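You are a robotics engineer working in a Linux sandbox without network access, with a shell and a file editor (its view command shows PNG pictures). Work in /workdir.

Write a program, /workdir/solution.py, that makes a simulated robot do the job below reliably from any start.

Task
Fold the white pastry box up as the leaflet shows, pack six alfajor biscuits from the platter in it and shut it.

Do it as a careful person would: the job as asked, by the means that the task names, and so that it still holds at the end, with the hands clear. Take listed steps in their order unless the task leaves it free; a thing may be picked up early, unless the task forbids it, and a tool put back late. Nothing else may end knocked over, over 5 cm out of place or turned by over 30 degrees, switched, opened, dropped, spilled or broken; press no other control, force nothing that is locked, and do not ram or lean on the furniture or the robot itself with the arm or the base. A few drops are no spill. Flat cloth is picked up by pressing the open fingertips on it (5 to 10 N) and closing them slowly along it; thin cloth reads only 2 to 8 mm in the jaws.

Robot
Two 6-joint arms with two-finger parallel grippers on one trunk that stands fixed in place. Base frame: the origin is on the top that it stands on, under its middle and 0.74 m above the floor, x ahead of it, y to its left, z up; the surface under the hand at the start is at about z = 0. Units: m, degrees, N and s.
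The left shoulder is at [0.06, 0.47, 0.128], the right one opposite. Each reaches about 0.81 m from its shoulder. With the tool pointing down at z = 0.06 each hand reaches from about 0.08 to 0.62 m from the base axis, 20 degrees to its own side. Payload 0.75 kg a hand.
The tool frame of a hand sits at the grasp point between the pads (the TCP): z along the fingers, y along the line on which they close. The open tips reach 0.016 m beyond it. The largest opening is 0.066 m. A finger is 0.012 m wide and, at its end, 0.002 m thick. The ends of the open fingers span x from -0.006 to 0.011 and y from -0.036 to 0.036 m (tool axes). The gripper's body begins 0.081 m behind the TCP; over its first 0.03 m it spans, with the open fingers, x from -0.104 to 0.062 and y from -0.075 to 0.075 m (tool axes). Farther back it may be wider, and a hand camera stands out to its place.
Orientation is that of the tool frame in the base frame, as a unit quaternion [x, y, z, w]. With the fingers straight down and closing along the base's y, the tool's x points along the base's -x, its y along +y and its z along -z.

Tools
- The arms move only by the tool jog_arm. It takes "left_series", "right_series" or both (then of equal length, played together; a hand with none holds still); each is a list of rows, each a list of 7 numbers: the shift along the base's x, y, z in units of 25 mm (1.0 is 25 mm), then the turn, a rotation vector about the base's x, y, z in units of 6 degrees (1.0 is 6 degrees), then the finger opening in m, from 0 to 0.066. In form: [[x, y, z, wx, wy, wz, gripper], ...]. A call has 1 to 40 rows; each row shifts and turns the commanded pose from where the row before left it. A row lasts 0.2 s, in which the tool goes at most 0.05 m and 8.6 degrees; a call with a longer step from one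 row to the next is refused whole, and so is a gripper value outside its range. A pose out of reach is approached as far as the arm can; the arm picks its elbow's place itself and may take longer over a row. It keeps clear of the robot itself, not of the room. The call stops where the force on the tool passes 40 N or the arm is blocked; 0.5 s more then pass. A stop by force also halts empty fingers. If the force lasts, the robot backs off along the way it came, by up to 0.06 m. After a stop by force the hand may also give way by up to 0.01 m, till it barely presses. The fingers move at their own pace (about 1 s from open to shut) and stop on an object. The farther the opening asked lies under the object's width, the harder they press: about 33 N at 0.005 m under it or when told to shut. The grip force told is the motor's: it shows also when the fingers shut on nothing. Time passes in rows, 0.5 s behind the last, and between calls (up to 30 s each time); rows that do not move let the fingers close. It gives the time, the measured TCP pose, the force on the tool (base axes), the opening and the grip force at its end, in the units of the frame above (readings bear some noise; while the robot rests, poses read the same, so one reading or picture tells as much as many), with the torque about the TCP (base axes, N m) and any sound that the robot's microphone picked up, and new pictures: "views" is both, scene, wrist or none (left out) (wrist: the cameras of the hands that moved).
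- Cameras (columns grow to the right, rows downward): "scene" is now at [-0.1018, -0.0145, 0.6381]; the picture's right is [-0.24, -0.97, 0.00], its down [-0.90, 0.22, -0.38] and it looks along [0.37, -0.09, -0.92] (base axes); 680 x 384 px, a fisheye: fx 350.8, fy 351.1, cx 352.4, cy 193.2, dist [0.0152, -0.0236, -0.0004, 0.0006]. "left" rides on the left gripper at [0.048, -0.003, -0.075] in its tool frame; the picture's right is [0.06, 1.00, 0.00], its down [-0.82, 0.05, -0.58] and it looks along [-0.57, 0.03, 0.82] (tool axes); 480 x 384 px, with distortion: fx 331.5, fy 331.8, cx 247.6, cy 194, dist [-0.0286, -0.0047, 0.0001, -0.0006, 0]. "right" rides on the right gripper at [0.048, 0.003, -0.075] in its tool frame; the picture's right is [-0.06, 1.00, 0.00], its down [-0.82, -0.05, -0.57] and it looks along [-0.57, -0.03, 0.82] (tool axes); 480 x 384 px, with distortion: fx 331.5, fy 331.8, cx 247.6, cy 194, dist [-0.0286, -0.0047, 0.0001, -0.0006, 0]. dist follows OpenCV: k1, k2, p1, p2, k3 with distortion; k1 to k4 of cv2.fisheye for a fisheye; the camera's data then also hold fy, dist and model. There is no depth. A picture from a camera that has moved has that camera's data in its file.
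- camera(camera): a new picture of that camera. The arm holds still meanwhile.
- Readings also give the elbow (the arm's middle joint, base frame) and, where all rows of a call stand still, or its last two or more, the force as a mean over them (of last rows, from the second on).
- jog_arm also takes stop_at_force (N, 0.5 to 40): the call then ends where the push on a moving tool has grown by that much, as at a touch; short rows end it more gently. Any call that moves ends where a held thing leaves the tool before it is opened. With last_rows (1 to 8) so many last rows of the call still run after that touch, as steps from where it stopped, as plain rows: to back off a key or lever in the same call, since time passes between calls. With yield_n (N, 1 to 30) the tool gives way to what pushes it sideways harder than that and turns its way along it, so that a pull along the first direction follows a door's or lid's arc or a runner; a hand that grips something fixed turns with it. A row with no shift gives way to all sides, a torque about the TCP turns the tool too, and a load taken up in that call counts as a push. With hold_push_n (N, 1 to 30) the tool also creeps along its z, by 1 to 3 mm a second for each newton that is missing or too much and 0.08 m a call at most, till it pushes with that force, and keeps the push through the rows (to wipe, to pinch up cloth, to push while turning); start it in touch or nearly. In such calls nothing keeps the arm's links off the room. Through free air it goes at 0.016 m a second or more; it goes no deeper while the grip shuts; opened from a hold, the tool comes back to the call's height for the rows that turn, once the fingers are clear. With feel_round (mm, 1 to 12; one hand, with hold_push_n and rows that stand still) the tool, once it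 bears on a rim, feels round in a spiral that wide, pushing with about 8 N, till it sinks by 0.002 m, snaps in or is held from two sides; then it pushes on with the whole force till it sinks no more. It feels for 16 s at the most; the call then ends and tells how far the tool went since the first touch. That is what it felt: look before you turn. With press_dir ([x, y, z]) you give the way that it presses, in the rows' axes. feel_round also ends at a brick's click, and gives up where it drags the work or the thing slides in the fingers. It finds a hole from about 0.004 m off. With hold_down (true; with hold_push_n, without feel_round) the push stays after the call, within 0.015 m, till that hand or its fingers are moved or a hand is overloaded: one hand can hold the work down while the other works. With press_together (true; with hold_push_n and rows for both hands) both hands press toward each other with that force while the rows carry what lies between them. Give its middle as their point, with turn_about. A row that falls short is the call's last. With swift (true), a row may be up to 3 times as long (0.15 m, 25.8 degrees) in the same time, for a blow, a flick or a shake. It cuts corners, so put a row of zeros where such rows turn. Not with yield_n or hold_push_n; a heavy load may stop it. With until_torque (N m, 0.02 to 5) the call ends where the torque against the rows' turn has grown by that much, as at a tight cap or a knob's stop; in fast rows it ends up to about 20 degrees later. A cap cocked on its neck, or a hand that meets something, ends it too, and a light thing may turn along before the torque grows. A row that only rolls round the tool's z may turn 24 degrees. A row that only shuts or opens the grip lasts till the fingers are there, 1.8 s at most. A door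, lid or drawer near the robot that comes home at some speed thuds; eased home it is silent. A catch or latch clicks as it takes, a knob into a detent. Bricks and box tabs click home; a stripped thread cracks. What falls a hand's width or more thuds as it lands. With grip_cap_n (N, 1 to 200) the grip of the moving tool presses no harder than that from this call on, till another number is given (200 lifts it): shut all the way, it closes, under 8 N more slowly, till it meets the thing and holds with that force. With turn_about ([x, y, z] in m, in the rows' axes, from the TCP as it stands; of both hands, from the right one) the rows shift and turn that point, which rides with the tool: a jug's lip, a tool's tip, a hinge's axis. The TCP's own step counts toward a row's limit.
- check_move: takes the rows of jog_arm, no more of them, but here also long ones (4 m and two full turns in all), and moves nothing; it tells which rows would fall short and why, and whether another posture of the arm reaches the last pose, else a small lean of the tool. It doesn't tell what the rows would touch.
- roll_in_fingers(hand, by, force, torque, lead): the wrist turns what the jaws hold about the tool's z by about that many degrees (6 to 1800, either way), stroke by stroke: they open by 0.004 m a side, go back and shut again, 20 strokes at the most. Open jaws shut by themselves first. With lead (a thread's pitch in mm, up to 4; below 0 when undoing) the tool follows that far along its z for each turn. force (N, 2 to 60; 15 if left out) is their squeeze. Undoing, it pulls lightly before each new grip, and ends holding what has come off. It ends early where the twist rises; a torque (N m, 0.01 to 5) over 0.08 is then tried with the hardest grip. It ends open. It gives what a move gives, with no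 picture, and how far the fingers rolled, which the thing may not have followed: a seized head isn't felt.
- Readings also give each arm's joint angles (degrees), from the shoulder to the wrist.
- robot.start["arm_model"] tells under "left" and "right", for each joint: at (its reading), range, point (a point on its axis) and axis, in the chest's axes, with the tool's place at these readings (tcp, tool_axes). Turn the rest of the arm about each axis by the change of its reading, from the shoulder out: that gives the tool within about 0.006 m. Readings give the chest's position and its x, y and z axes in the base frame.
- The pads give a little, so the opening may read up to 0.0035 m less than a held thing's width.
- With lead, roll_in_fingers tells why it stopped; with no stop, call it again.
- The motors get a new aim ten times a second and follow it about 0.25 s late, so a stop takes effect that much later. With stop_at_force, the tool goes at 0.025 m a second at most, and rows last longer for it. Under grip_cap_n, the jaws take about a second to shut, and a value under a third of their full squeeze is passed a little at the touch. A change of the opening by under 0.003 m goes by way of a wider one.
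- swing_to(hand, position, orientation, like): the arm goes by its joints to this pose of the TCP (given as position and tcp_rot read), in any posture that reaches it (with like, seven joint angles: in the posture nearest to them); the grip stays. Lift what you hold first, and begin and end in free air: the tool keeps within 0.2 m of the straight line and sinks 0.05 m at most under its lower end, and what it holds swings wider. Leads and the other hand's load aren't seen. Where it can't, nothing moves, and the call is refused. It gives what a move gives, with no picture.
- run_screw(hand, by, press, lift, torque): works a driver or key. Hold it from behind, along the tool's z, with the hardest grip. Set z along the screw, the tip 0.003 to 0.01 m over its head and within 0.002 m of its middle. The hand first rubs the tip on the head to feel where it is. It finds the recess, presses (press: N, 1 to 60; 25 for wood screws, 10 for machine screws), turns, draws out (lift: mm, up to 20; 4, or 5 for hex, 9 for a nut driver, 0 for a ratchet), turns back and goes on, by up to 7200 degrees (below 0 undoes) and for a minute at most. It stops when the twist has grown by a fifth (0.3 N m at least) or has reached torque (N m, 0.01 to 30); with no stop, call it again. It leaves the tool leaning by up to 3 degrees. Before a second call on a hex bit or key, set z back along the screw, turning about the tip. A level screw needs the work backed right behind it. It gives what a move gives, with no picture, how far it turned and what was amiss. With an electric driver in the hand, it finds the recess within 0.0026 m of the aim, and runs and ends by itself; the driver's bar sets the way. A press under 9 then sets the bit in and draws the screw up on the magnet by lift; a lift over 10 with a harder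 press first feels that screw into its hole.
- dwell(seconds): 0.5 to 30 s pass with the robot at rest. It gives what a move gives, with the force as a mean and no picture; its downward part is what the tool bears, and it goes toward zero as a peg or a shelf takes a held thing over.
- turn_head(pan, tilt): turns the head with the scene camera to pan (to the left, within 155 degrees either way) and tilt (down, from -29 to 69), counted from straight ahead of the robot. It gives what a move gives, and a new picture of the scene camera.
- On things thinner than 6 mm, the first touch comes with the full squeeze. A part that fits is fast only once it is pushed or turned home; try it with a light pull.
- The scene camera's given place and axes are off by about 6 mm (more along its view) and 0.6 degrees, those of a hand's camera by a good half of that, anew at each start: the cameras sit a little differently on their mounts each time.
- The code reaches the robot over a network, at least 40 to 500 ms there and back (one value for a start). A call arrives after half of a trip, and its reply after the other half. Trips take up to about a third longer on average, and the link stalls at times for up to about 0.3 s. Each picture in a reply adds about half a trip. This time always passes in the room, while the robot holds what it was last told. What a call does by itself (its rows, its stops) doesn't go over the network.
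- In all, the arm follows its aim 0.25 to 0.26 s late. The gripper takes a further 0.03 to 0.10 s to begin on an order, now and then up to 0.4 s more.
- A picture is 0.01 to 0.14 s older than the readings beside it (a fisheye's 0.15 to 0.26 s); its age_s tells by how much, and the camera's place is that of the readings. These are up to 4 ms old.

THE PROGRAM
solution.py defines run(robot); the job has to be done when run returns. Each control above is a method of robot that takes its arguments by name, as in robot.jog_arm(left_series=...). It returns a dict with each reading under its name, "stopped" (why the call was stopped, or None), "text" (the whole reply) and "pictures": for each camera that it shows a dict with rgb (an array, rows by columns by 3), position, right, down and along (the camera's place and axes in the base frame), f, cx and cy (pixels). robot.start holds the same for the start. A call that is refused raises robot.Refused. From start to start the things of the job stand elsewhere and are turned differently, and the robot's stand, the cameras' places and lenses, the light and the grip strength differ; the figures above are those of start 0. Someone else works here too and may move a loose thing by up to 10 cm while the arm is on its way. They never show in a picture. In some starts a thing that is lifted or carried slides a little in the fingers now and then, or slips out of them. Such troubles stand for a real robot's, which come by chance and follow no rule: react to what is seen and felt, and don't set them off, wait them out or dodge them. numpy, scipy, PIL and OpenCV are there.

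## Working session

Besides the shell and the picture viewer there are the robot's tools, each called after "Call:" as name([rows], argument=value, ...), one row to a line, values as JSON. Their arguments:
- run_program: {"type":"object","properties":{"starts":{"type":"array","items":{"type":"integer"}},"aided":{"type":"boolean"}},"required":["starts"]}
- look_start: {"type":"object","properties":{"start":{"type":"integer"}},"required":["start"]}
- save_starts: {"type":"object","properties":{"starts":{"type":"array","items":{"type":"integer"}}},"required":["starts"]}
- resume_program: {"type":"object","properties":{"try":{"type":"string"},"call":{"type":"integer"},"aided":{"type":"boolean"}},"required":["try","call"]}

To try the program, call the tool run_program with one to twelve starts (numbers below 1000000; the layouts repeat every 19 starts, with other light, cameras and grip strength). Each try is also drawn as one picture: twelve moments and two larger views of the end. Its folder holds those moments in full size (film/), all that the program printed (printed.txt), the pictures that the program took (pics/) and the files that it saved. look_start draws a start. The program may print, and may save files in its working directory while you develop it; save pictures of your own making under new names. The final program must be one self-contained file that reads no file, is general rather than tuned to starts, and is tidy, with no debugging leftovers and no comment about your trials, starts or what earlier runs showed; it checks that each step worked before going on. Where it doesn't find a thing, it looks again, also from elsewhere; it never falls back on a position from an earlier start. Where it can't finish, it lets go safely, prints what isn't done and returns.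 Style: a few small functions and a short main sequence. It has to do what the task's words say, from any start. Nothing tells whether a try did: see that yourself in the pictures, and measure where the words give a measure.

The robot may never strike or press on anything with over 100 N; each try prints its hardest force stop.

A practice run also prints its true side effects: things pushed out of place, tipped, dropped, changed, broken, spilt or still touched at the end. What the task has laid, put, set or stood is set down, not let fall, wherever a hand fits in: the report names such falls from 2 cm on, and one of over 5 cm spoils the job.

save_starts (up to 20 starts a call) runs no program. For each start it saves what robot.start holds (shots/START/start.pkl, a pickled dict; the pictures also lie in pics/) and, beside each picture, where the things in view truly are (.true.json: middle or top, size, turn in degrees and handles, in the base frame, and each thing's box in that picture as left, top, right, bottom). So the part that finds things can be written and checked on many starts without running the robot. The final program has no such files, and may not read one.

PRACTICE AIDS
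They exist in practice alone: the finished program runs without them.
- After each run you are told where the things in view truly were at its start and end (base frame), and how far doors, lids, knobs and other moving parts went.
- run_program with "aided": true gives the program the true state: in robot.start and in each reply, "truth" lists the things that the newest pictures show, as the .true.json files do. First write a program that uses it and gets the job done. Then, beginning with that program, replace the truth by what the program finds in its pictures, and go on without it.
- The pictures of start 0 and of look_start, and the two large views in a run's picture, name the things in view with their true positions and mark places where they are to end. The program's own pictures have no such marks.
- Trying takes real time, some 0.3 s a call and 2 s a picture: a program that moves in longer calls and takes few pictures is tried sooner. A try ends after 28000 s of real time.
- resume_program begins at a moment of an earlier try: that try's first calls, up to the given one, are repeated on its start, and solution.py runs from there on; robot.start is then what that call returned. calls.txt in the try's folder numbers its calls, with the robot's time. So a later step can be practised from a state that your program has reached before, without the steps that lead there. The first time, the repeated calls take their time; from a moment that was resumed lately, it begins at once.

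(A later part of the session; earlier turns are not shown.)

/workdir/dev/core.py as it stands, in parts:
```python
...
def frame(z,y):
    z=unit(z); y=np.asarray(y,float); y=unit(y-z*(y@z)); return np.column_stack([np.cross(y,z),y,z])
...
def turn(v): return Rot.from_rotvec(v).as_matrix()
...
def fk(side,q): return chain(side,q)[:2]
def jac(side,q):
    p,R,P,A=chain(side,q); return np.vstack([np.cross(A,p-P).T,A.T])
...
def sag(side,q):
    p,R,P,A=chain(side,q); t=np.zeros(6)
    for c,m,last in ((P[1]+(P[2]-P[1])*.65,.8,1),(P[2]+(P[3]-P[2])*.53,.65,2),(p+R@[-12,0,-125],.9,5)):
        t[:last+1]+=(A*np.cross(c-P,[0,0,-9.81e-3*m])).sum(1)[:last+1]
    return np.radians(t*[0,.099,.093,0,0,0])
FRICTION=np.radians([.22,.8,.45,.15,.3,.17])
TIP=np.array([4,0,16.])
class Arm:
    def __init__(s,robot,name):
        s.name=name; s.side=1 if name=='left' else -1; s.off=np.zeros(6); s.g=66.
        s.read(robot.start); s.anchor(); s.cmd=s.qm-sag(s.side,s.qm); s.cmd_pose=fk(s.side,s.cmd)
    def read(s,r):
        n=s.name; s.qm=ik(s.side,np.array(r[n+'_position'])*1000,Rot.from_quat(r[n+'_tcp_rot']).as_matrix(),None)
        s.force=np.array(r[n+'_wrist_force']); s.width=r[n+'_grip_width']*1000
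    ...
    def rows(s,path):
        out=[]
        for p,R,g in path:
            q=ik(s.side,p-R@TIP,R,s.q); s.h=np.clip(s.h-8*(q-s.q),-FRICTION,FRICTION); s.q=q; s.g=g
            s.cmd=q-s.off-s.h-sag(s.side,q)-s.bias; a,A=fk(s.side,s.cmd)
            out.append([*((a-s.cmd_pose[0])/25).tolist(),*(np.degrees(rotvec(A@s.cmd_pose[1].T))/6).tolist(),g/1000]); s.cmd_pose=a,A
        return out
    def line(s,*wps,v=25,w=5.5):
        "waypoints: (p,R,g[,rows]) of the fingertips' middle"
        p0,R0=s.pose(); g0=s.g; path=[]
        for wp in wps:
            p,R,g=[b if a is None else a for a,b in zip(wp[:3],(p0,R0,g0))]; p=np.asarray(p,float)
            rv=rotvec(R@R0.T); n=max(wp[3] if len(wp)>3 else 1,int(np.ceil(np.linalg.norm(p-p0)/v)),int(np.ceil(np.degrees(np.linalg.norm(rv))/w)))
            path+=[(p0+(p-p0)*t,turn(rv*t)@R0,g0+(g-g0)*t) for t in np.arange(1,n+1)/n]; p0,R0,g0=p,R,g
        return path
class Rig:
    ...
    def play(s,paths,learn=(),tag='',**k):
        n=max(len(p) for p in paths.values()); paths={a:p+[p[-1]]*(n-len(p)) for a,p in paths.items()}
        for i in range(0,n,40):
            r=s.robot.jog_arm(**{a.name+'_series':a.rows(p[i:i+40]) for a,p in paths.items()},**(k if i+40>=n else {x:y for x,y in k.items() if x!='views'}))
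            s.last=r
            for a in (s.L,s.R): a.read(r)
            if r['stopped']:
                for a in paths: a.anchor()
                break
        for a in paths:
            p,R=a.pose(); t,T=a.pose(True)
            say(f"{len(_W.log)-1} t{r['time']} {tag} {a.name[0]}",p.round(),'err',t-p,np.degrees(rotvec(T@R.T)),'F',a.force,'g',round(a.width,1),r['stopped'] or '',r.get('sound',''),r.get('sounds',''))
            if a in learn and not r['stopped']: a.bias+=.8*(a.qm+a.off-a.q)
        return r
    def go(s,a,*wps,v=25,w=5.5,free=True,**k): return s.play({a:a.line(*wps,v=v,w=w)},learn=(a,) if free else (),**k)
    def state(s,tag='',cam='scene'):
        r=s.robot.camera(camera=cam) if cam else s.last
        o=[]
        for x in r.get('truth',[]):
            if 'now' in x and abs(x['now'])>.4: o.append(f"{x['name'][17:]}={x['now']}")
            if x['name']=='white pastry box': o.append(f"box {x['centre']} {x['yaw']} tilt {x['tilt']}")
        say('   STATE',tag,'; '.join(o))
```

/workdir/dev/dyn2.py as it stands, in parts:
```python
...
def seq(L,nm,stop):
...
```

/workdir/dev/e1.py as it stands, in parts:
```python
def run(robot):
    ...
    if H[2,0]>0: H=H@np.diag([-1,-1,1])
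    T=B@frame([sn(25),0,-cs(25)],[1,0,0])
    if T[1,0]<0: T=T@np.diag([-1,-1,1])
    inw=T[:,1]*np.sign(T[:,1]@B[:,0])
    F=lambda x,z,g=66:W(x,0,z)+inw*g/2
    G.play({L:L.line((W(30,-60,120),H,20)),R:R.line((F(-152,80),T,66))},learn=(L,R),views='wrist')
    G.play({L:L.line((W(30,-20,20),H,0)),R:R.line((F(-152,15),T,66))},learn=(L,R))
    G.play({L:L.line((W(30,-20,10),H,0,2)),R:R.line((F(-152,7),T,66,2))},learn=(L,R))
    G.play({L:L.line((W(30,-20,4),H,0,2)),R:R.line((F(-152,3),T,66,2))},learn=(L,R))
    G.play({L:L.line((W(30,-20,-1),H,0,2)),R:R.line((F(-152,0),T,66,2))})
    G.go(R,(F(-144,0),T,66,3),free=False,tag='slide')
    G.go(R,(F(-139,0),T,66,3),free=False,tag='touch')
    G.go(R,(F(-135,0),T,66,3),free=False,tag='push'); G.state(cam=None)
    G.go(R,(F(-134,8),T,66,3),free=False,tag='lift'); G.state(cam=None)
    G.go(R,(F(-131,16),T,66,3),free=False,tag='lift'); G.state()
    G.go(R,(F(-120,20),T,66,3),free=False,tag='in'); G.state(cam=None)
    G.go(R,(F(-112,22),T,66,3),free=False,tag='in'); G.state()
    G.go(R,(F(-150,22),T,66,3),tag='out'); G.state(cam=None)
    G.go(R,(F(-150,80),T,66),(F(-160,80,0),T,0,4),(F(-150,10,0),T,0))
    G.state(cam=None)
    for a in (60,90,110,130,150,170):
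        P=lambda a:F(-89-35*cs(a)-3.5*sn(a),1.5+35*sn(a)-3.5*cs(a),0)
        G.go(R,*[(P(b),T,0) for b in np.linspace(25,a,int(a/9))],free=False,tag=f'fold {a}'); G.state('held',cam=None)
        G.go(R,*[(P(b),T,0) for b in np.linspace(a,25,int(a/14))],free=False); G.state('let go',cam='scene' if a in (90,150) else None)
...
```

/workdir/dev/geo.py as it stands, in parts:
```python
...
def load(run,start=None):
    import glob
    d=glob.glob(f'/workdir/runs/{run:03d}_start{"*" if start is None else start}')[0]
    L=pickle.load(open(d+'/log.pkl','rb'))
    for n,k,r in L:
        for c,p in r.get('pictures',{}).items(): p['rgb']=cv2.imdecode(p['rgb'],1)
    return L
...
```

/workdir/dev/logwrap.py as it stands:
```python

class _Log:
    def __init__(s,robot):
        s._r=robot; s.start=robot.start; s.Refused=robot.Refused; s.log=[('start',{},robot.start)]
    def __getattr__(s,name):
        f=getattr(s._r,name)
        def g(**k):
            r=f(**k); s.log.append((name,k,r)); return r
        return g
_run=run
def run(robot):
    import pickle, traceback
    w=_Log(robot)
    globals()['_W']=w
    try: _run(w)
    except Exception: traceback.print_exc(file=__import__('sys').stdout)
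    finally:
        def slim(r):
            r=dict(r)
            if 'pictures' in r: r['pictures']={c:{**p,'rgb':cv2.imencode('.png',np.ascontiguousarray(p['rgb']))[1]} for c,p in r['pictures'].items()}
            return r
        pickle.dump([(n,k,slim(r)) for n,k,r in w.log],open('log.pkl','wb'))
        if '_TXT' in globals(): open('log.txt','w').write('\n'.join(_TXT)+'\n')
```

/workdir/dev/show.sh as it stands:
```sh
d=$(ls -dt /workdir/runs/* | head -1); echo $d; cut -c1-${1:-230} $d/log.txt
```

Call:
run_program(starts=[12], aided=true)

```text
start 12: the program ran to its end; ended at 77 s after 33 calls; force stops 0; side effects: wj box is still touched; picture: runs/008_start12/film.png
truly, at the start (base frame, m): white pastry box middle [0.25, -0.077, 0.002], turned 174.0 degrees; alfajor biscuit middle [0.224, 0.169, 0.017], turned 106.0 degrees; white pastry box inside top [0.25, -0.078, 0.003], turned 174.0 degrees; alfajor biscuit middle [0.141, 0.234, 0.017], turned -104.0 degrees; alfajor biscuit middle [0.149, 0.161, 0.017], turned -154.0 degrees; alfajor biscuit middle [0.298, 0.177, 0.017], turned 6.0 degrees; alfajor biscuit middle [0.291, 0.25, 0.017], turned 56.0 degrees; alfajor biscuit middle [0.216, 0.242, 0.017], turned 156.0 degrees; white pastry box left lid wing middle [0.334, -0.268, 0.002], turned to 0.0 degrees (shut 90.0, open 0.0); white pastry box lid flap middle [0.223, -0.336, 0.002], turned to 0.0 degrees (shut 90.0, open 0.0); white pastry box lid middle [0.232, -0.254, 0.002], turned to -0.0 degrees (shut 90.0, open 0.0); platter middle [0.22, 0.206, 0.006], turned 96.0 degrees; white pastry box left back ear middle [0.354, -0.179, 0.002], turned to 0.0 degrees (shut 90.0, open 0.0); white pastry box back wall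 middle [0.241, -0.168, 0.002], turned to -0.0 degrees (shut 90.0, open 0.0); white pastry box right lid wing middle [0.129, -0.246, 0.002], turned to 0.0 degrees (shut 90.0, open 0.0); white pastry box left side middle [0.364, -0.089, 0.002], turned to -0.0 degrees (shut 90.0, open 0.0)
truly, at the end (base frame, m): white pastry box middle [0.251, -0.08, 0.002], turned 174.0 degrees; alfajor biscuit middle [0.224, 0.169, 0.017], turned 106.0 degrees; white pastry box inside top [0.251, -0.082, 0.003], turned 174.0 degrees; alfajor biscuit middle [0.141, 0.234, 0.017], turned -104.0 degrees; alfajor biscuit middle [0.149, 0.161, 0.017], turned -154.0 degrees; alfajor biscuit middle [0.298, 0.177, 0.017], turned 6.0 degrees; alfajor biscuit middle [0.291, 0.25, 0.017], turned 56.0 degrees; alfajor biscuit middle [0.216, 0.242, 0.017], turned 156.0 degrees; white pastry box left side middle [0.365, -0.093, 0.002], turned to 0.0 degrees (shut 90.0, open 0.0); white pastry box front wall middle [0.261, 0.011, 0.002], turned to 0.0 degrees (shut 90.0, open 0.0); white pastry box right side middle [0.138, -0.068, 0.002], turned to 0.0 degrees (shut 90.0, open 0.0); white pastry box left front ear middle [0.375, -0.001, 0.002], turned to 0.0 degrees (shut 90.0, open 0.0); white pastry box left back ear middle [0.355, -0.183, 0.002], turned to 0.1 degrees (shut 90.0, open 0.0); white pastry box wall top middle [0.264, 0.039, 0.002], turned to -0.0 degrees (shut 90.0, open 0.0); white pastry box right front ear middle [0.148, 0.024, 0.002], turned to 0.0 degrees (shut 90.0, open 0.0); white pastry box inner wall middle [0.267, 0.067, 0.002], turned to -0.0 degrees (shut 90.0, open 0.0)
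truly, parts that move: white pastry box left lid wing turns from 90 (shut) to 0 (open) degrees: 0 at the start, 0 to 0 on the way, 0 at the end; white pastry box lid flap turns from 90 (shut) to 0 (open) degrees: 0 at the start, 0 to 0 on the way, 0 at the end; white pastry box lid turns from 90 (shut) to 0 (open) degrees: -0 at the start, -0 to -0 on the way, -0 at the end; white pastry box left back ear turns from 90 (shut) to 0 (open) degrees: 0 at the start, 0 to 0.1 on the way, 0.1 at the end; white pastry box back wall turns from 90 (shut) to 0 (open) degrees: -0 at the start, -0 to -0 on the way, 0 at the end; white pastry box right lid wing turns from 90 (shut) to 0 (open) degrees: 0 at the start, 0 to 0 on the way, 0 at the end; white pastry box left side turns from 90 (shut) to 0 (open) degrees: -0 at the start, -0 to -0 on the way, 0 at the end; white pastry box front wall turns from 90 (shut) to 0 (open) degrees: -0 at the start, -0 to -0 on the way, 0 at the end
```

```bash
cd /workdir; sh dev/show.sh
```

```text
/workdir/runs/008_start12
2 t6.6  l [226. -14. 120.] err [-0.6  0.2 -3.9] [ 0.4  0.1 -0.2] F [-4.2  8.3  0.1] g 20.5   
2 t6.6  r [371. -90.  94.] err [-1.1 -0.4 -2. ] [-0.4  0.1  0.3] F [-11.6 -11.8  -3.3] g 66.0   
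3 t8.9  l [222. -54.  20.] err [-1.1  0.7 -0.4] [ 0.3 -0.  -0.2] F [-4.1 10.4  2.3] g 0.0   
3 t8.9  r [371. -90.  29.] err [-1.5  0.4 -1.8] [-0.3  0.1  0.2] F [-0.5  0.6  2.6] g 66.0   
4 t10.2  l [222. -54.  10.] err [-1.  -1.1  0.2] [-0.4 -0.   0. ] F [ 1.8 -2.2  3.5] g 0.0   
4 t10.2  r [371. -90.  21.] err [-0.6  1.1  0.4] [ 0.2 -0.2  0.2] F [1.9 2.  2.7] g 66.0   
5 t11.5  l [222. -54.   4.] err [-1.2 -1.1  3.4] [-0.4  0.2 -0.2] F [-0.8  0.8  7.3] g 0.0   
5 t11.5  r [371. -90.  17.] err [ 0.7 -0.2 -0.1] [ 0.1 -0.  -0.1] F [1.9 1.4 3.5] g 66.0   
6 t12.8  l [222. -54.  -1.] err [-0.  -3.   8.1] [-0.9 -0.   0.2] F [-1.2  4.7 12. ] g 0.0   
6 t12.8  r [371. -90.  14.] err [ 0.6 -0.8  0.8] [ 0.1 -0.  -0.2] F [1.1 0.7 6.5] g 65.7   
7 t14.2 slide r [363. -89.  14.] err [ 5.4 -2.2  1. ] [ 0.1 -0.2 -0.9] F [13.9  9.9  2.4] g 66.0   
8 t15.8 touch r [358. -88.  14.] err [ 5.2 -3.1  0.8] [-0.  -0.1 -1. ] F [14.2  9.9  2.2] g 66.0   
9 t17.2 push r [355. -88.  14.] err [ 5.7 -3.   0.8] [-0.1 -0.3 -1.1] F [13.4  9.   1.9] g 66.0   
   STATE  box [0.251, -0.079, 0.002] 174.0 tilt 0
10 t18.7 lift r [354. -88.  22.] err [ 4.1 -3.3 -3.8] [-0.5  0.1 -0.8] F [ 0.9 -0.9 -5.1] g 66.0   
   STATE  box [0.251, -0.079, 0.002] 174.0 tilt 0
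11 t20.2 lift r [351. -88.  30.] err [-0.8 -1.6 -5.9] [-0.8  0.7 -0.4] F [ 9.3  9.8 -4.2] g 66.0   
   STATE  box [0.251, -0.079, 0.002] 174.0 tilt 0
13 t22.3 in r [340. -86.  34.] err [-0.1 -1.5 -6.1] [-0.7  0.6 -0.1] F [10.9 10.9 -2.1] g 66.0   
   STATE  box [0.251, -0.079, 0.002] 174.0 tilt 0
14 t23.8 in r [332. -86.  36.] err [ 0.8 -1.5 -5.9] [-0.7  0.4 -0.2] F [11.3 11.2 -0.7] g 66.0   
   STATE  box [0.251, -0.079, 0.002] 174.0 tilt 0
16 t25.8 out r [369. -90.  36.] err [ 1.6 -2.   1.3] [-0.2 -0.1 -0.5] F [-11.5 -10.1  -1.3] g 66.0   
   STATE  box [0.251, -0.079, 0.002] 174.0 tilt 0
17 t28.7  r [399. -93.  10.] err [0.2 0.8 0.3] [0.2 0.3 0.2] F [2.5 0.9 3.2] g 0.0   
   STATE  box [0.252, -0.079, 0.002] 174.0 tilt 0
18 t31.0 fold 60 r [359. -88.  30.] err [-1.6 -1.1 -7.3] [-0.4  0.7 -0.3] F [12.6 11.1 -2.3] g 0.0   
   STATE held box [0.251, -0.08, 0.002] 174.0 tilt 0
19 t32.7  r [372. -90.  13.] err [ 1.2 -0.9  0.2] [-0.1 -0.2 -0.1] F [-11.2  -9.2   1.4] g 0.0   
   STATE let go box [0.251, -0.08, 0.002] 174.0 tilt 0
20 t35.6 fold 90 r [342. -87.  36.] err [-1.  -1.1 -6.7] [-0.6  0.4  0. ] F [12.1 11.6 -1.7] g 0.0   
   STATE held box [0.251, -0.08, 0.002] 174.0 tilt 0
21 t37.8  r [372. -90.  13.] err [ 1.4 -0.9 -0. ] [ 0.1 -0.2 -0.3] F [-9.8 -8.5  1.1] g 0.0   
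   STATE let go box [0.251, -0.08, 0.002] 174.0 tilt 0
23 t41.6 fold 110 r [330. -85.  36.] err [-0.9 -1.  -6.8] [-0.6  0.3 -0.3] F [10.8 10.7 -1.8] g 0.0   
   STATE held box [0.251, -0.08, 0.002] 174.0 tilt 0
24 t43.9  r [372. -90.  13.] err [ 1.1 -0.7  0.1] [ 0.1  0.1 -0. ] F [-9.5 -9.1  1.2] g 0.0   
   STATE let go box [0.251, -0.08, 0.002] 174.0 tilt 0
25 t47.6 fold 130 r [319. -84.  31.] err [-1.1 -0.9 -6.2] [-0.8  0.4 -0.1] F [11.1 10.3 -1.6] g 0.0   
   STATE held box [0.251, -0.08, 0.002] 174.0 tilt 0
26 t50.3  r [372. -90.  13.] err [ 1.6 -0.7  0.4] [ 0.  -0.1 -0.1] F [-8.3 -7.3  1.3] g 0.0   
   STATE let go box [0.251, -0.08, 0.002] 174.0 tilt 0
27 t54.4 fold 150 r [310. -83.  22.] err [-0.8 -1.7 -5.6] [-0.7  0.5 -0.4] F [ 9.5 11.1 -2.1] g 0.0   
   STATE held box [0.251, -0.08, 0.002] 174.0 tilt 0
28 t57.3  r [372. -90.  13.] err [ 1.1 -0.8  0.3] [-0.1 -0.2 -0.1] F [-10.3  -8.3   0.5] g 0.0   
   STATE let go box [0.251, -0.08, 0.002] 174.0 tilt 0
30 t62.4 fold 170 r [305. -83.  11.] err [-1.7 -1.4 -5.7] [-0.5  0.4  0.1] F [1.9 1.8 2. ] g 0.0   
   STATE held box [0.251, -0.08, 0.002] 174.0 tilt 0
31 t65.8  r [372. -90.  13.] err [ 2.4 -0.  -0.2] [-0.  -0.2  0.1] F [-7.4 -8.1  1.2] g 0.0   
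   STATE let go box [0.251, -0.08, 0.002] 174.0 tilt 0
   STATE later box [0.251, -0.08, 0.002] 174.0 tilt 0
```

```bash
cd /workdir; python3 - <<'E'
import sys; sys.path.insert(0,'dev')
from dyn2 import *
s=seq(load(8),'right',None)
for a in s['out']: print('dq',a['dq'][-1].round(1),'e',a['e'],'g',a['g'])
print(s['g0'])
s=seq(load(7,12),'right',19)
for a in s['out'][:8]: print('dq',a['dq'][-1].round(1),'e',a['e'],'g',a['g'])
print(s['g0'])
E
```

```text
dq [0. 0. 0. 0. 0. 0.] e [ 0.1   0.84 -1.18 -0.84  1.66  0.18] g [ 0.    8.31  3.4  -0.12 -0.25 -0.04]
dq [0. 0. 0. 0. 0. 0.] e [ 0.27  0.73 -1.63 -0.71  2.12  0.66] g [ 0.    8.39  3.29 -0.12 -0.26 -0.04]
dq [-0.   0.3  0.3 -0.  -0.5 -0.2] e [ 0.38  0.52 -1.46 -0.72  1.86  0.53] g [ 0.    8.39  3.28 -0.12 -0.25 -0.04]
dq [-0.   0.1  0.1  0.  -0.3 -0.1] e [ 0.26  0.5  -1.39 -0.66  1.74  0.52] g [ 0.    8.4   3.27 -0.12 -0.26 -0.04]
dq [-0.   0.1  0.1  0.  -0.2 -0.1] e [ 0.13  0.31 -1.18 -0.6   1.66  0.53] g [ 0.    8.4   3.26 -0.12 -0.26 -0.04]
dq [ 0.2 -0.4  0.7  0.1 -0.4  0.1] e [-0.36  2.15 -1.76 -0.95  1.8   0.48] g [ 0.    8.33  3.25 -0.12 -0.25 -0.04]
dq [ 0.1 -0.2  0.4  0.  -0.2  0.1] e [-0.43  2.04 -1.51 -0.96  1.76  0.57] g [ 0.    8.26  3.24 -0.13 -0.26 -0.04]
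dq [ 0.1 -0.2  0.3  0.  -0.2  0. ] e [-0.42  2.01 -1.5  -1.07  1.65  0.69] g [ 0.    8.22  3.23 -0.13 -0.25 -0.04]
dq [ 0.  -0.2 -0.1  0.   0.3  0.1] e [-0.27  2.6  -0.68 -1.17  1.13  0.51] g [ 0.    8.21  3.23 -0.12 -0.26 -0.04]
dq [ 0.1 -0.3  0.1  0.   0.2  0.2] e [ 0.2   2.87 -1.47 -0.95  1.39  0.57] g [ 0.    8.16  3.24 -0.13 -0.26 -0.04]
dq [ 0.3 -0.6  0.8  0.1 -0.3  0.2] e [ 0.16  2.9  -1.54 -1.01  1.95  0.32] g [ 0.    8.04  3.23 -0.13 -0.26 -0.04]
dq [ 0.2 -0.4  0.6  0.1 -0.2  0.1] e [ 0.13  2.9  -1.62 -1.12  1.92  0.34] g [ 0.    7.95  3.22 -0.13 -0.26 -0.04]
dq [-1.   1.9 -3.5 -0.3  1.9 -0.4] e [ 0.48  0.36 -0.51 -0.79  1.31  0.87] g [ 0.    8.34  3.31 -0.12 -0.26 -0.04]
dq [ 0.2  1.5  3.1 -0.  -3.7 -1. ] e [ 0.04  0.82 -2.14 -0.49  2.35  0.62] g [ 0.    8.78  3.32 -0.12 -0.26 -0.04]
dq [ 0.3 -0.7  0.7  0.1 -0.5  0.2] e [-0.02  2.85 -1.37 -0.64  1.83  0.37] g [ 0.    8.25  3.25 -0.13 -0.26 -0.04]
dq [-0.2  0.9 -0.5 -0.1 -0.4 -0.4] e [ 0.38  0.51 -0.84 -0.74  2.09  0.69] g [ 0.    8.41  3.26 -0.12 -0.26 -0.04]
dq [ 0.4 -0.6  1.   0.1 -0.5  0.2] e [ 0.08  2.87 -1.62 -0.99  2.04  0.37] g [ 0.    8.05  3.24 -0.13 -0.26 -0.04]
dq [-0.3  1.  -0.5 -0.1 -0.4 -0.4] e [ 0.32  0.45 -0.67 -0.62  1.87  0.72] g [ 0.    8.4   3.26 -0.12 -0.26 -0.04]
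dq [ 0.4 -0.5  1.1  0.1 -0.7  0.2] e [ 0.07  2.77 -1.45 -0.97  1.81  0.61] g [ 0.    7.91  3.21 -0.13 -0.26 -0.04]
dq [-0.3  1.1 -0.6 -0.1 -0.8 -0.5] e [ 0.32  0.68 -1.05 -0.54  2.3   0.56] g [ 0.    8.42  3.26 -0.12 -0.26 -0.04]
dq [ 0.4 -0.3  1.1  0.1 -0.9  0.1] e [ 0.15  2.88 -1.78 -1.09  2.23  0.7 ] g [ 0.    7.81  3.17 -0.13 -0.26 -0.04]
dq [-0.3  1.1 -0.5 -0.1 -0.5 -0.4] e [ 0.33  0.61 -1.02 -0.64  2.19  0.65] g [ 0.    8.42  3.27 -0.12 -0.26 -0.04]
dq [ 0.3 -0.1  0.9  0.1 -0.9 -0.3] e [-0.05  2.63 -1.44 -0.89  2.06  1.01] g [ 0.    7.72  3.13 -0.14 -0.26 -0.04]
dq [-0.3  1.1 -0.6 -0.1 -0.7 -0.4] e [ 0.39  0.5  -0.84 -0.73  2.1   0.71] g [ 0.    8.41  3.26 -0.12 -0.26 -0.04]
dq [ 0.2  1.1  0.6  0.1 -0.8 -0.2] e [ 0.09  0.91 -1.23 -0.96  1.88  0.64] g [ 0.    7.69  3.07 -0.14 -0.26 -0.04]
dq [-0.3  1.1 -0.5 -0.1 -0.5 -0.4] e [ 0.37  0.92 -1.52 -0.76  2.37  0.6 ] g [ 0.    8.44  3.27 -0.12 -0.26 -0.04]
[ 0.    4.4   3.76  0.    0.1  -0.  ]
dq [ 1.8 -2.5  5.6  0.  -3.3  1.9] e [-0.52  0.47 -0.82  0.1   1.14 -0.55] g [ 0.    2.67  3.51  0.01  0.1  -0.  ]
dq [-0.   1.3  1.   0.  -2.3 -0. ] e [-0.14 -1.58 -0.11  0.04  0.99 -0.16] g [0.   2.79 3.16 0.01 0.11 0.  ]
dq [-0.  -0.6 -0.6  0.   1.2 -0. ] e [-0.18  0.16  0.6   0.01  0.28 -0.19] g [ 0.    2.76  3.22  0.01  0.09 -0.  ]
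dq [ 0.   0.7  0.5  0.  -1.2  0. ] e [-0.13 -1.39 -0.13  0.04  0.82 -0.15] g [0.   2.8  3.16 0.01 0.11 0.  ]
dq [-1.2 -0.   0.   0.   0.  -1.2] e [ 0.12 -1.02 -0.1  -0.    0.66  0.01] g [ 0.    2.79  3.14  0.    0.11 -0.  ]
dq [ 1.2  0.1 -0.1 -0.  -0.   1.2] e [-0.43 -1.2   0.24  0.09  0.6  -0.48] g [0.   2.8  3.13 0.01 0.11 0.  ]
dq [-0.1  0.9 -1.  -0.   0.1 -0.1] e [-0.01 -1.4   0.86  0.11  0.31 -0.19] g [0.   3.36 3.13 0.01 0.11 0.  ]
dq [ 0.1 -0.9  0.9 -0.   0.   0.1] e [-0.08  0.32 -0.17 -0.04  0.55 -0.06] g [ 0.    2.91  3.08  0.01  0.1  -0.  ]
[ 0.    4.4   3.76  0.    0.1  -0.  ]
```

```bash
cd /workdir; cat > dev/dyn3.py <<'E'
import sys; sys.path.insert(0,'dev')
from dyn2 import *
def mk(L,nm,stop=None,skip=()):
    s=seq(L,nm,stop)
    for i,a in enumerate(s['out']): a['w']=0. if i in skip else 1.
    return s
def fit(S):
    def res(x,cart=False):
        d,c,lag,dl=x[:6],x[6:12],x[12:18],x[24:30]; o=[]
        for i,s in enumerate(S):
            off=s['J0']@np.radians(-c*s['g0']+x[30+6*i:][:6]); h=np.zeros(6)
            for a in s['out']:
                D=d+dl*abs(a['g'])*[0,1,1,0,0,0]
                for dq in a['dq']: h=np.clip(h-dq,-D,D)
                if abs(a['dq']).max()<1e-4: h=h*x[18:24]
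                e=(a['e']-(h-lag*a['dq'][-1]+c*a['g']+np.degrees(a['Ji']@off)))*a['w']
                o.append(a['J'][:3]@np.radians(e)*1000 if cart else e)
        return np.array(o)
    x0=np.r_[.3,.8,.5,.3,.3,.3,np.zeros(6),np.zeros(6),np.ones(6)*.9,np.zeros(6),np.zeros(6*len(S))]
    r=least_squares(lambda x:np.r_[res(x).ravel(),res(x,True).ravel()*.2,(x-x0)*.1,x[30:]*1],x0,loss='soft_l1',f_scale=.2); x=r.x
    for n,v in zip('d c lag dec dl'.split(),x[:30].reshape(5,6)): print(n,np.array2string(v,precision=3))
    print(x[30:].reshape(-1,6)); print(res(x).std(0),res(x,True).std(0)); return res(x,True)
if __name__=='__main__':
    S=[mk(load(6),'right')]+[mk(load(7,s),nm,19) for s in (12,1) for nm in ('left','right')]+[mk(load(8),'right',None,(4,5,6,7,8,24))]
    print(fit(S)[-26:].T.round(1))
E
python3 dev/dyn3.py
```

```text
d [0.119 0.544 0.327 0.124 0.207 0.11 ]
c [ 0.     0.148  0.1   -0.243 -0.749  5.405]
lag [0.051 0.036 0.061 0.082 0.089 0.014]
dec [ 0.914  0.904  0.855  1.09   1.379 -0.12 ]
dl [ 0.     0.076  0.022 -0.     0.    -0.   ]
[[-0.2   0.42 -0.28  0.45  0.81 -0.25]
 [ 0.08  0.17  0.1  -0.12  0.12 -0.11]
 [-0.05  0.14  0.06  0.17  0.27 -0.02]
 [ 0.07  0.08  0.14 -0.18  0.01  0.  ]
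 [-0.05  0.17  0.09  0.27  0.08 -0.02]
 [ 0.63  0.72 -0.17 -1.13  0.28  0.5 ]]
[0.15 0.15 0.17 0.23 0.18 0.2 ] [0.6  0.46 0.55]
[[ 0.1 -0.7 -0.6  0.1  0.   0.   0.   0.   0.  -0.6 -0.4  0.4 -0.3  0.2 -0.2 -0.1  0.1  0.2  0.2  0.1  0.1  0.4  0.6 -0.1  0.   1.2]
 [-0.1 -0.6  0.1 -0.3  0.   0.   0.   0.   0.   0.4  0.  -0.  -0.1  0.2 -0.3 -0.1 -0.2 -0.1 -0.   0.2  0.2  0.1 -0.6  0.1  0.   0.8]
 [-0.2 -0.9 -0.2 -0.3  0.   0.   0.   0.   0.  -0.3 -0.5 -0.4  0.9 -0.7 -0.1  0.7  0.1  0.3 -0.3  0.4  0.2  0.7  0.6  0.7  0.   0.1]]
```

```bash
cd /workdir; python3 - <<'E'
s=open('dev/core.py').read()
s=s.replace("""    return np.radians(t*[0,.099,.093,0,0,0])
FRICTION=np.radians([.22,.8,.45,.15,.3,.17])""","""    return np.radians(t*[0,.148,.1,0,0,0]),np.radians([.15,.544,.327,.124,.207,.11]+abs(t)*[0,.076,.022,0,0,0])""")
s=s.replace("s.cmd=s.qm-sag(s.side,s.qm);","s.cmd=s.qm-sag(s.side,s.qm)[0];")
s=s.replace("s.h=np.clip(s.h-8*(q-s.q),-FRICTION,FRICTION); s.q=q","dr,fr=sag(s.side,q); s.h=np.clip(s.h-8*(q-s.q),-fr,fr); s.q=q")
s=s.replace("s.cmd=q-s.off-s.h-sag(s.side,q)-s.bias; a,A=fk(s.side,s.cmd)","s.cmd=q-s.off-s.h-dr; a,A=fk(s.side,s.cmd); a=a-s.bias[:3]; A=turn(-s.bias[3:])@A")
s=s.replace("a.bias+=.8*(a.qm+a.off-a.q)","a.bias+=.7*jac(a.side,a.q)@(a.qm+a.off-a.q)")
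open('dev/core.py','w').write(s)
s=open('dev/e1.py').read()
a=s.index("    G.play({L:L.line((W(30,-20,4)"); b=s.index("    G.go(R,(F(-120,20)")
s=s[:a]+"""    G.play({L:L.line((W(30,-20,6),H,0,2)),R:R.line((F(-152,3),T,66,2))},learn=(R,))
    G.play({L:L.line((W(30,-20,0),H,0,2)),R:R.line((F(-148,0.8),T,66,3))})
    G.go(R,(F(-140,0.8),T,66,3),free=False,tag='touch')
    G.go(R,(F(-135,0.8),T,66,3),free=False,tag='push'); G.state(cam=None)
    G.go(R,(F(-132,0.8),T,66,3),free=False,tag='push'); G.state(cam=None)
    G.go(R,(F(-132,6),T,66,3),free=False,tag='lift'); G.state(cam=None)
    G.go(R,(F(-130,16),T,66,3),free=False,tag='lift'); G.state()
    if not any(x.get('now',0)>3 for x in G.last['truth']): return
"""+s[b:]
open('dev/e1.py','w').write(s)
E
cat dev/core.py dev/e1.py dev/logwrap.py > solution.py
```

```text
(no output)
```

Call:
run_program(starts=[12], aided=true)

```text
start 12: the program ran to its end; ended at 21 s after 12 calls; force stops 0; side effects: wj box is still touched; picture: runs/009_start12/film.png
truly, at the start (base frame, m): white pastry box middle [0.25, -0.077, 0.002], turned 174.0 degrees; alfajor biscuit middle [0.224, 0.169, 0.017], turned 106.0 degrees; white pastry box inside top [0.25, -0.078, 0.003], turned 174.0 degrees; alfajor biscuit middle [0.141, 0.234, 0.017], turned -104.0 degrees; alfajor biscuit middle [0.149, 0.161, 0.017], turned -154.0 degrees; alfajor biscuit middle [0.298, 0.177, 0.017], turned 6.0 degrees; alfajor biscuit middle [0.291, 0.25, 0.017], turned 56.0 degrees; alfajor biscuit middle [0.216, 0.242, 0.017], turned 156.0 degrees; white pastry box left lid wing middle [0.334, -0.268, 0.002], turned to 0.0 degrees (shut 90.0, open 0.0); white pastry box lid flap middle [0.223, -0.336, 0.002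], turned to 0.0 degrees (shut 90.0, open 0.0); white pastry box lid middle [0.232, -0.254, 0.002], turned to -0.0 degrees (shut 90.0, open 0.0); platter middle [0.22, 0.206, 0.006], turned 96.0 degrees; white pastry box left back ear middle [0.354, -0.179, 0.002], turned to 0.0 degrees (shut 90.0, open 0.0); white pastry box back wall middle [0.241, -0.168, 0.002], turned to -0.0 degrees (shut 90.0, open 0.0); white pastry box right lid wing middle [0.129, -0.246, 0.002], turned to 0.0 degrees (shut 90.0, open 0.0); white pastry box left side middle [0.364, -0.089, 0.002], turned to -0.0 degrees (shut 90.0, open 0.0)
truly, at the end (base frame, m): white pastry box middle [0.251, -0.078, 0.002], turned 174.0 degrees; alfajor biscuit middle [0.224, 0.169, 0.017], turned 106.0 degrees; white pastry box inside top [0.25, -0.08, 0.003], turned 174.0 degrees; alfajor biscuit middle [0.141, 0.234, 0.017], turned -104.0 degrees; alfajor biscuit middle [0.149, 0.161, 0.017], turned -154.0 degrees; alfajor biscuit middle [0.298, 0.177, 0.017], turned 6.0 degrees; alfajor biscuit middle [0.291, 0.25, 0.017], turned 56.0 degrees; alfajor biscuit middle [0.216, 0.242, 0.017], turned 156.0 degrees; white pastry box left side middle [0.364, -0.09, 0.002], turned to 0.0 degrees (shut 90.0, open 0.0); white pastry box front wall middle [0.26, 0.013, 0.002], turned to 0.0 degrees (shut 90.0, open 0.0); white pastry box right side middle [0.137, -0.066, 0.002], turned to 0.0 degrees (shut 90.0, open 0.0); white pastry box left back ear middle [0.355, -0.181, 0.002], turned to 0.0 degrees (shut 90.0, open 0.0); white pastry box left front ear middle [0.373, 0.002, 0.002], turned to 0.0 degrees (shut 90.0, open 0.0); white pastry box right front ear middle [0.147, 0.026, 0.002], turned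 to 0.0 degrees (shut 90.0, open 0.0); white pastry box back wall middle [0.241, -0.169, 0.002], turned to 0.0 degrees (shut 90.0, open 0.0); white pastry box inner wall middle [0.266, 0.069, 0.002], turned to -0.0 degrees (shut 90.0, open 0.0)
truly, parts that move: white pastry box left lid wing turns from 90 (shut) to 0 (open) degrees: 0 at the start, 0 to 0 on the way, 0 at the end; white pastry box lid flap turns from 90 (shut) to 0 (open) degrees: 0 at the start, 0 to 0 on the way, 0 at the end; white pastry box lid turns from 90 (shut) to 0 (open) degrees: -0 at the start, -0 to -0 on the way, -0 at the end; white pastry box left back ear turns from 90 (shut) to 0 (open) degrees: 0 at the start, 0 to 0 on the way, 0 at the end; white pastry box back wall turns from 90 (shut) to 0 (open) degrees: -0 at the start, -0 to -0 on the way, 0 at the end; white pastry box right lid wing turns from 90 (shut) to 0 (open) degrees: 0 at the start, 0 to 0 on the way, 0 at the end; white pastry box left side turns from 90 (shut) to 0 (open) degrees: -0 at the start, -0 to -0 on the way, 0 at the end; white pastry box front wall turns from 90 (shut) to 0 (open) degrees: -0 at the start, -0 to -0 on the way, 0 at the end
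```

```bash
cd /workdir; sh dev/show.sh
```

```text
/workdir/runs/009_start12
2 t6.5  l [226. -14. 120.] err [-0.   2.2 -4.2] [0.6 0.1 0.3] F [-4.6  8.9 -0.4] g 20.5   
2 t6.5  r [371. -90.  94.] err [ 0.2 -0.  -2.9] [0.1 0.2 0.2] F [-11.7 -11.8  -3.3] g 66.0   
3 t8.8  l [222. -54.  20.] err [-0.6  0.6 -0.9] [-0.1  0.2 -0.4] F [-4.1 10.4  2.3] g 0.0   
3 t8.8  r [371. -90.  29.] err [-0.7 -0.6 -1.4] [ 0.1 -0.  -0.3] F [1.9 2.3 3.2] g 66.0   
4 t10.0  l [222. -54.  10.] err [ 0.1 -1.   0.4] [ 0.1 -0.1  0.2] F [ 2.  -1.6  3.5] g 0.0   
4 t10.0  r [371. -90.  21.] err [-1.  -1.1 -1.3] [-0.5  0.  -0.1] F [-0.6 -1.4  1.9] g 66.0   
5 t11.3  l [222. -54.   6.] err [-1.3 -1.9  1.5] [-0.2 -0.1 -0.5] F [ 0.5 -2.3  4.4] g 0.0   
5 t11.3  r [371. -90.  17.] err [-1.4 -0.6 -0.7] [-0.3  0.2  0.4] F [-3.1 -3.6  2.3] g 66.0   
6 t12.8  l [222. -54.   0.] err [-1.  -3.3  7.2] [-0.8 -0.  -0.4] F [ 1.7 -0.1  9.1] g 0.0   
6 t12.8  r [367. -89.  15.] err [2.2 0.9 0.6] [ 0.1 -0.   0. ] F [12.4 11.5 -2.5] g 66.0   
7 t14.3 touch r [359. -89.  15.] err [1.2 1.  0.9] [ 0.4 -0.2 -0.1] F [13.1 10.9 -2. ] g 66.0   
8 t15.8 push r [355. -88.  15.] err [4.8 0.  0.8] [ 0.6 -0.5 -0.5] F [14.4 10.3 -1.6] g 66.0   
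   STATE  box [0.251, -0.078, 0.002] 174.0 tilt 0
9 t17.3 push r [352. -88.  15.] err [4.2 0.5 3. ] [ 0.6 -0.5 -0.4] F [12.2  9.7 -0.6] g 66.0   
   STATE  box [0.251, -0.078, 0.002] 174.0 tilt 0
10 t18.8 lift r [352. -88.  20.] err [1.6 1.8 0.3] [ 0.5 -0.4 -0.3] F [ 1.1  0.6 -5.4] g 66.0   
   STATE  box [0.251, -0.078, 0.002] 174.0 tilt 0
11 t20.3 lift r [350. -87.  30.] err [1.5 1.2 0.5] [ 0.5 -0.4 -0.3] F [ 0.1  0.6 -6.4] g 66.0   
   STATE  box [0.251, -0.078, 0.002] 174.0 tilt 0
```

```bash
cd /workdir; python3 - <<'E'
s=open('dev/e1.py').read()
a=s.index("    G.play({L:L.line((W(30,-20,0)")
s=s[:a]+"""    G.go(L,(W(30,-20,1),H,0,2),free=False)
    for tilt in (25,8,42):
        T=B@frame([sn(tilt),0,-cs(tilt)],[1,0,0])
        if T[1,0]<0: T=T@np.diag([-1,-1,1])
        inw=T[:,1]*np.sign(T[:,1]@B[:,0]); z=2*sn(tilt)-1.5
        G.go(R,(F(-150,20),T,66),(F(-146,6),T,66,3),tag=f'tilt {tilt}')
        G.go(R,(F(-146,z),T,66,3),free=False,tag='down')
        G.go(R,(F(-136,z),T,66,3),free=False,tag='push'); G.state(cam=None)
        G.go(R,(F(-131,z),T,66,3),free=False,tag='push'); G.state(cam=None)
        for dz in (2,5,10):
            G.go(R,(F(-131,z+dz),T,66,3),free=False,tag='lift'); G.state(cam=None)
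        G.go(R,(F(-150,20),T,66,3)); G.state(cam=None)
"""
open('dev/e1.py','w').write(s)
E
cat dev/core.py dev/e1.py dev/logwrap.py > solution.py
```

```text
(no output)
```

Call:
run_program(starts=[12], aided=true)

```text
start 12: the program ran to its end; ended at 51 s after 30 calls; force stops 0; side effects: wj box is still touched; picture: runs/010_start12/film.png
truly, at the start (base frame, m): white pastry box middle [0.25, -0.077, 0.002], turned 174.0 degrees; alfajor biscuit middle [0.224, 0.169, 0.017], turned 106.0 degrees; white pastry box inside top [0.25, -0.078, 0.003], turned 174.0 degrees; alfajor biscuit middle [0.141, 0.234, 0.017], turned -104.0 degrees; alfajor biscuit middle [0.149, 0.161, 0.017], turned -154.0 degrees; alfajor biscuit middle [0.298, 0.177, 0.017], turned 6.0 degrees; alfajor biscuit middle [0.291, 0.25, 0.017], turned 56.0 degrees; alfajor biscuit middle [0.216, 0.242, 0.017], turned 156.0 degrees; white pastry box left lid wing middle [0.334, -0.268, 0.002], turned to 0.0 degrees (shut 90.0, open 0.0); white pastry box lid flap middle [0.223, -0.336, 0.002], turned to 0.0 degrees (shut 90.0, open 0.0); white pastry box lid middle [0.232, -0.254, 0.002], turned to -0.0 degrees (shut 90.0, open 0.0); platter middle [0.22, 0.206, 0.006], turned 96.0 degrees; white pastry box left back ear middle [0.354, -0.179, 0.002], turned to 0.0 degrees (shut 90.0, open 0.0); white pastry box back wall middle [0.241, -0.168, 0.002], turned to -0.0 degrees (shut 90.0, open 0.0); white pastry box right lid wing middle [0.129, -0.246, 0.002], turned to 0.0 degrees (shut 90.0, open 0.0); white pastry box left side middle [0.364, -0.089, 0.002], turned to -0.0 degrees (shut 90.0, open 0.0)
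truly, at the end (base frame, m): white pastry box middle [0.249, -0.079, 0.002], turned 173.0 degrees; alfajor biscuit middle [0.224, 0.169, 0.017], turned 106.0 degrees; white pastry box inside top [0.249, -0.08, 0.003], turned 173.0 degrees; alfajor biscuit middle [0.141, 0.234, 0.017], turned -104.0 degrees; alfajor biscuit middle [0.149, 0.161, 0.017], turned -154.0 degrees; alfajor biscuit middle [0.298, 0.177, 0.017], turned 6.0 degrees; alfajor biscuit middle [0.291, 0.25, 0.017], turned 56.0 degrees; alfajor biscuit middle [0.216, 0.242, 0.017], turned 156.0 degrees; white pastry box left side middle [0.363, -0.092, 0.002], turned to 0.1 degrees (shut 90.0, open 0.0); white pastry box front wall middle [0.26, 0.012, 0.002], turned to 0.0 degrees (shut 90.0, open 0.0); white pastry box right side middle [0.136, -0.066, 0.002], turned to 0.0 degrees (shut 90.0, open 0.0); white pastry box left back ear middle [0.352, -0.182, 0.002], turned to 0.0 degrees (shut 90.0, open 0.0); white pastry box right front ear middle [0.146, 0.026, 0.002], turned to 0.0 degrees (shut 90.0, open 0.0); white pastry box left front ear middle [0.373, 0.0, 0.002], turned to 0.0 degrees (shut 90.0, open 0.0); white pastry box back wall middle [0.239, -0.17, 0.002], turned to 0.0 degrees (shut 90.0, open 0.0); white pastry box inner wall middle [0.266, 0.068, 0.002], turned to -0.0 degrees (shut 90.0, open 0.0)
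truly, parts that move: white pastry box left lid wing turns from 90 (shut) to 0 (open) degrees: 0 at the start, 0 to 0 on the way, 0 at the end; white pastry box lid flap turns from 90 (shut) to 0 (open) degrees: 0 at the start, 0 to 0 on the way, 0 at the end; white pastry box lid turns from 90 (shut) to 0 (open) degrees: -0 at the start, -0 to -0 on the way, -0 at the end; white pastry box left back ear turns from 90 (shut) to 0 (open) degrees: 0 at the start, 0 to 0 on the way, 0 at the end; white pastry box back wall turns from 90 (shut) to 0 (open) degrees: -0 at the start, -0 to -0 on the way, 0 at the end; white pastry box right lid wing turns from 90 (shut) to 0 (open) degrees: 0 at the start, 0 to 0 on the way, 0 at the end; white pastry box left side turns from 90 (shut) to 0 (open) degrees: -0 at the start, -0 to 1 on the way, 0.1 at the end; white pastry box front wall turns from 90 (shut) to 0 (open) degrees: -0 at the start, -0 to -0 on the way, 0 at the end
```

```bash
cd /workdir; sh dev/show.sh | tail -n +9
```

```text
5 t11.3  r [371. -90.  17.] err [ 0.4 -0.4 -0.7] [-0.1 -0.2  0.3] F [2.6 1.1 3.3] g 66.0   
6 t12.6  l [222. -54.   1.] err [-1.2 -3.   6.3] [-0.9 -0.3 -0.5] F [1.3 0.2 8.1] g 0.0   
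7 t14.3 tilt 25 r [365. -89.  20.] err [-0.1  0.2 -0.1] [0.2 0.2 0.1] F [4.4 2.6 2.8] g 66.0   
8 t15.8 down r [365. -89.  13.] err [-0.5  0.7  1.5] [ 0.3 -0.  -0.2] F [3.3 0.2 5.8] g 66.0   
9 t17.3 push r [356. -88.  13.] err [ 3.8 -1.3  1.5] [ 0.1 -0.3 -0.4] F [14.1 10.9 -2.3] g 66.0   
   STATE  box [0.251, -0.078, 0.002] 174.0 tilt 0
10 t18.8 push r [351. -88.  13.] err [ 7.8 -3.2  1.1] [ 0.1 -0.7 -0.8] F [17.3 10.  -1.8] g 66.0   
   STATE  box [0.25, -0.078, 0.002] 174.0 tilt 0
11 t20.2 lift r [351. -88.  15.] err [ 7.4 -3.5  1.2] [-0.  -0.8 -0.9] F [ 5.6 -0.9 -5.2] g 66.0   
   STATE  box [0.25, -0.078, 0.002] 174.0 tilt 0; left side=1.0
12 t21.7 lift r [351. -88.  18.] err [1.  0.7 1.7] [ 0.2 -0.4 -0.1] F [ 5.   3.7 -4. ] g 66.0   
   STATE  box [0.25, -0.078, 0.002] 174.0 tilt 0
13 t23.2 lift r [351. -88.  23.] err [0.5 0.2 0.2] [ 0.1 -0.2 -0.1] F [ 0.8  0.3 -5.7] g 66.0   
   STATE  box [0.25, -0.078, 0.002] 174.0 tilt 0
14 t24.7  r [369. -90.  34.] err [0.4 0.3 0.5] [-0.1 -0.3 -0.1] F [-11.6  -9.9  -0.4] g 66.0   
   STATE  box [0.25, -0.078, 0.002] 174.0 tilt 0
15 t27.0 tilt 8 r [363. -89.  11.] err [-1.1 -2.  -3.4] [-0.2  0.4 -0.3] F [3.8 3.1 2.3] g 66.0   
16 t28.5 down r [363. -89.   3.] err [-1.  -0.3  1.8] [0.  0.2 0.1] F [-2.  -3.7  4.2] g 66.0   
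17 t30.0 push r [353. -88.   3.] err [3.  0.  2.5] [ 0.1 -0.3  0. ] F [10.7 10.6 -2.1] g 66.0   
   STATE  box [0.25, -0.078, 0.002] 174.0 tilt 0; left side=0.5
18 t31.5 push r [348. -87.   3.] err [ 7.7 -2.3  3.6] [ 0.2 -0.7 -0.4] F [14.1 10.1 -2.2] g 66.0   
   STATE  box [0.25, -0.078, 0.002] 174.0 tilt 0; left side=0.6
19 t33.1 lift r [348. -87.   5.] err [1.8 1.6 2.8] [ 0.1 -0.4  0.1] F [ 1.9  1.8 -5.3] g 66.0   
   STATE  box [0.249, -0.079, 0.002] 174.0 tilt 0
20 t34.6 lift r [348. -87.   8.] err [0.9 1.3 2.1] [ 0.1 -0.2  0.1] F [-0.4 -0.3 -5.9] g 66.0   
   STATE  box [0.25, -0.079, 0.002] 174.0 tilt 0
21 t36.0 lift r [348. -87.  13.] err [1.2 1.6 2.3] [ 0.1 -0.2  0.3] F [-0.3 -0.5 -5.5] g 66.0   
   STATE  box [0.25, -0.079, 0.002] 174.0 tilt 0
22 t37.5  r [367. -89.  25.] err [0.4 1.2 2.2] [ 0.1 -0.3  0.2] F [-9.1 -9.6 -0.8] g 66.0   
   STATE  box [0.25, -0.079, 0.002] 174.0 tilt 0
23 t40.4 tilt 42 r [371. -90.  28.] err [1.6 0.5 4.6] [ 0.3 -0.5 -0.2] F [13.6 10.1 -0.4] g 66.0   
24 t41.9 down r [371. -90.  22.] err [-0.3 -0.   1.1] [-0.  -0.  -0.1] F [-8.9 -8.8  7.4] g 65.1   
25 t43.4 push r [361. -89.  22.] err [ 3.5 -2.   1.6] [ 0.2 -0.2 -0.3] F [16.9 10.6  1.8] g 66.0   
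   STATE  box [0.25, -0.079, 0.002] 174.0 tilt 0
26 t44.9 push r [356. -88.  22.] err [ 7.  -3.4  1.3] [ 0.2 -0.7 -0.8] F [21.3 10.8  0. ] g 66.0   
   STATE  box [0.249, -0.079, 0.002] 174.0 tilt 0
27 t46.4 lift r [356. -88.  24.] err [1.2 0.7 4. ] [ 0.2 -0.2  0.2] F [-5.6 -5.5 -3.4] g 66.0   
   STATE  box [0.249, -0.079, 0.002] 173.0 tilt 0
28 t48.0 lift r [356. -88.  27.] err [0.5 1.2 2.3] [ 0.1 -0.1  0.1] F [ 8.2  6.  -2.9] g 66.0   
   STATE  box [0.249, -0.079, 0.002] 173.0 tilt 0
29 t49.5 lift r [356. -88.  32.] err [ 0.3  1.4 -2.2] [ 0.2 -0.   0.2] F [ 8.1  6.8 -4.4] g 66.0   
   STATE  box [0.249, -0.079, 0.002] 173.0 tilt 0
30 t51.0  r [375. -90.  42.] err [-0.7 -1.1 -2.8] [ 0.1  0.2 -0. ] F [-15.8 -11.7   0.6] g 66.0   
   STATE  box [0.249, -0.079, 0.002] 173.0 tilt 0
```

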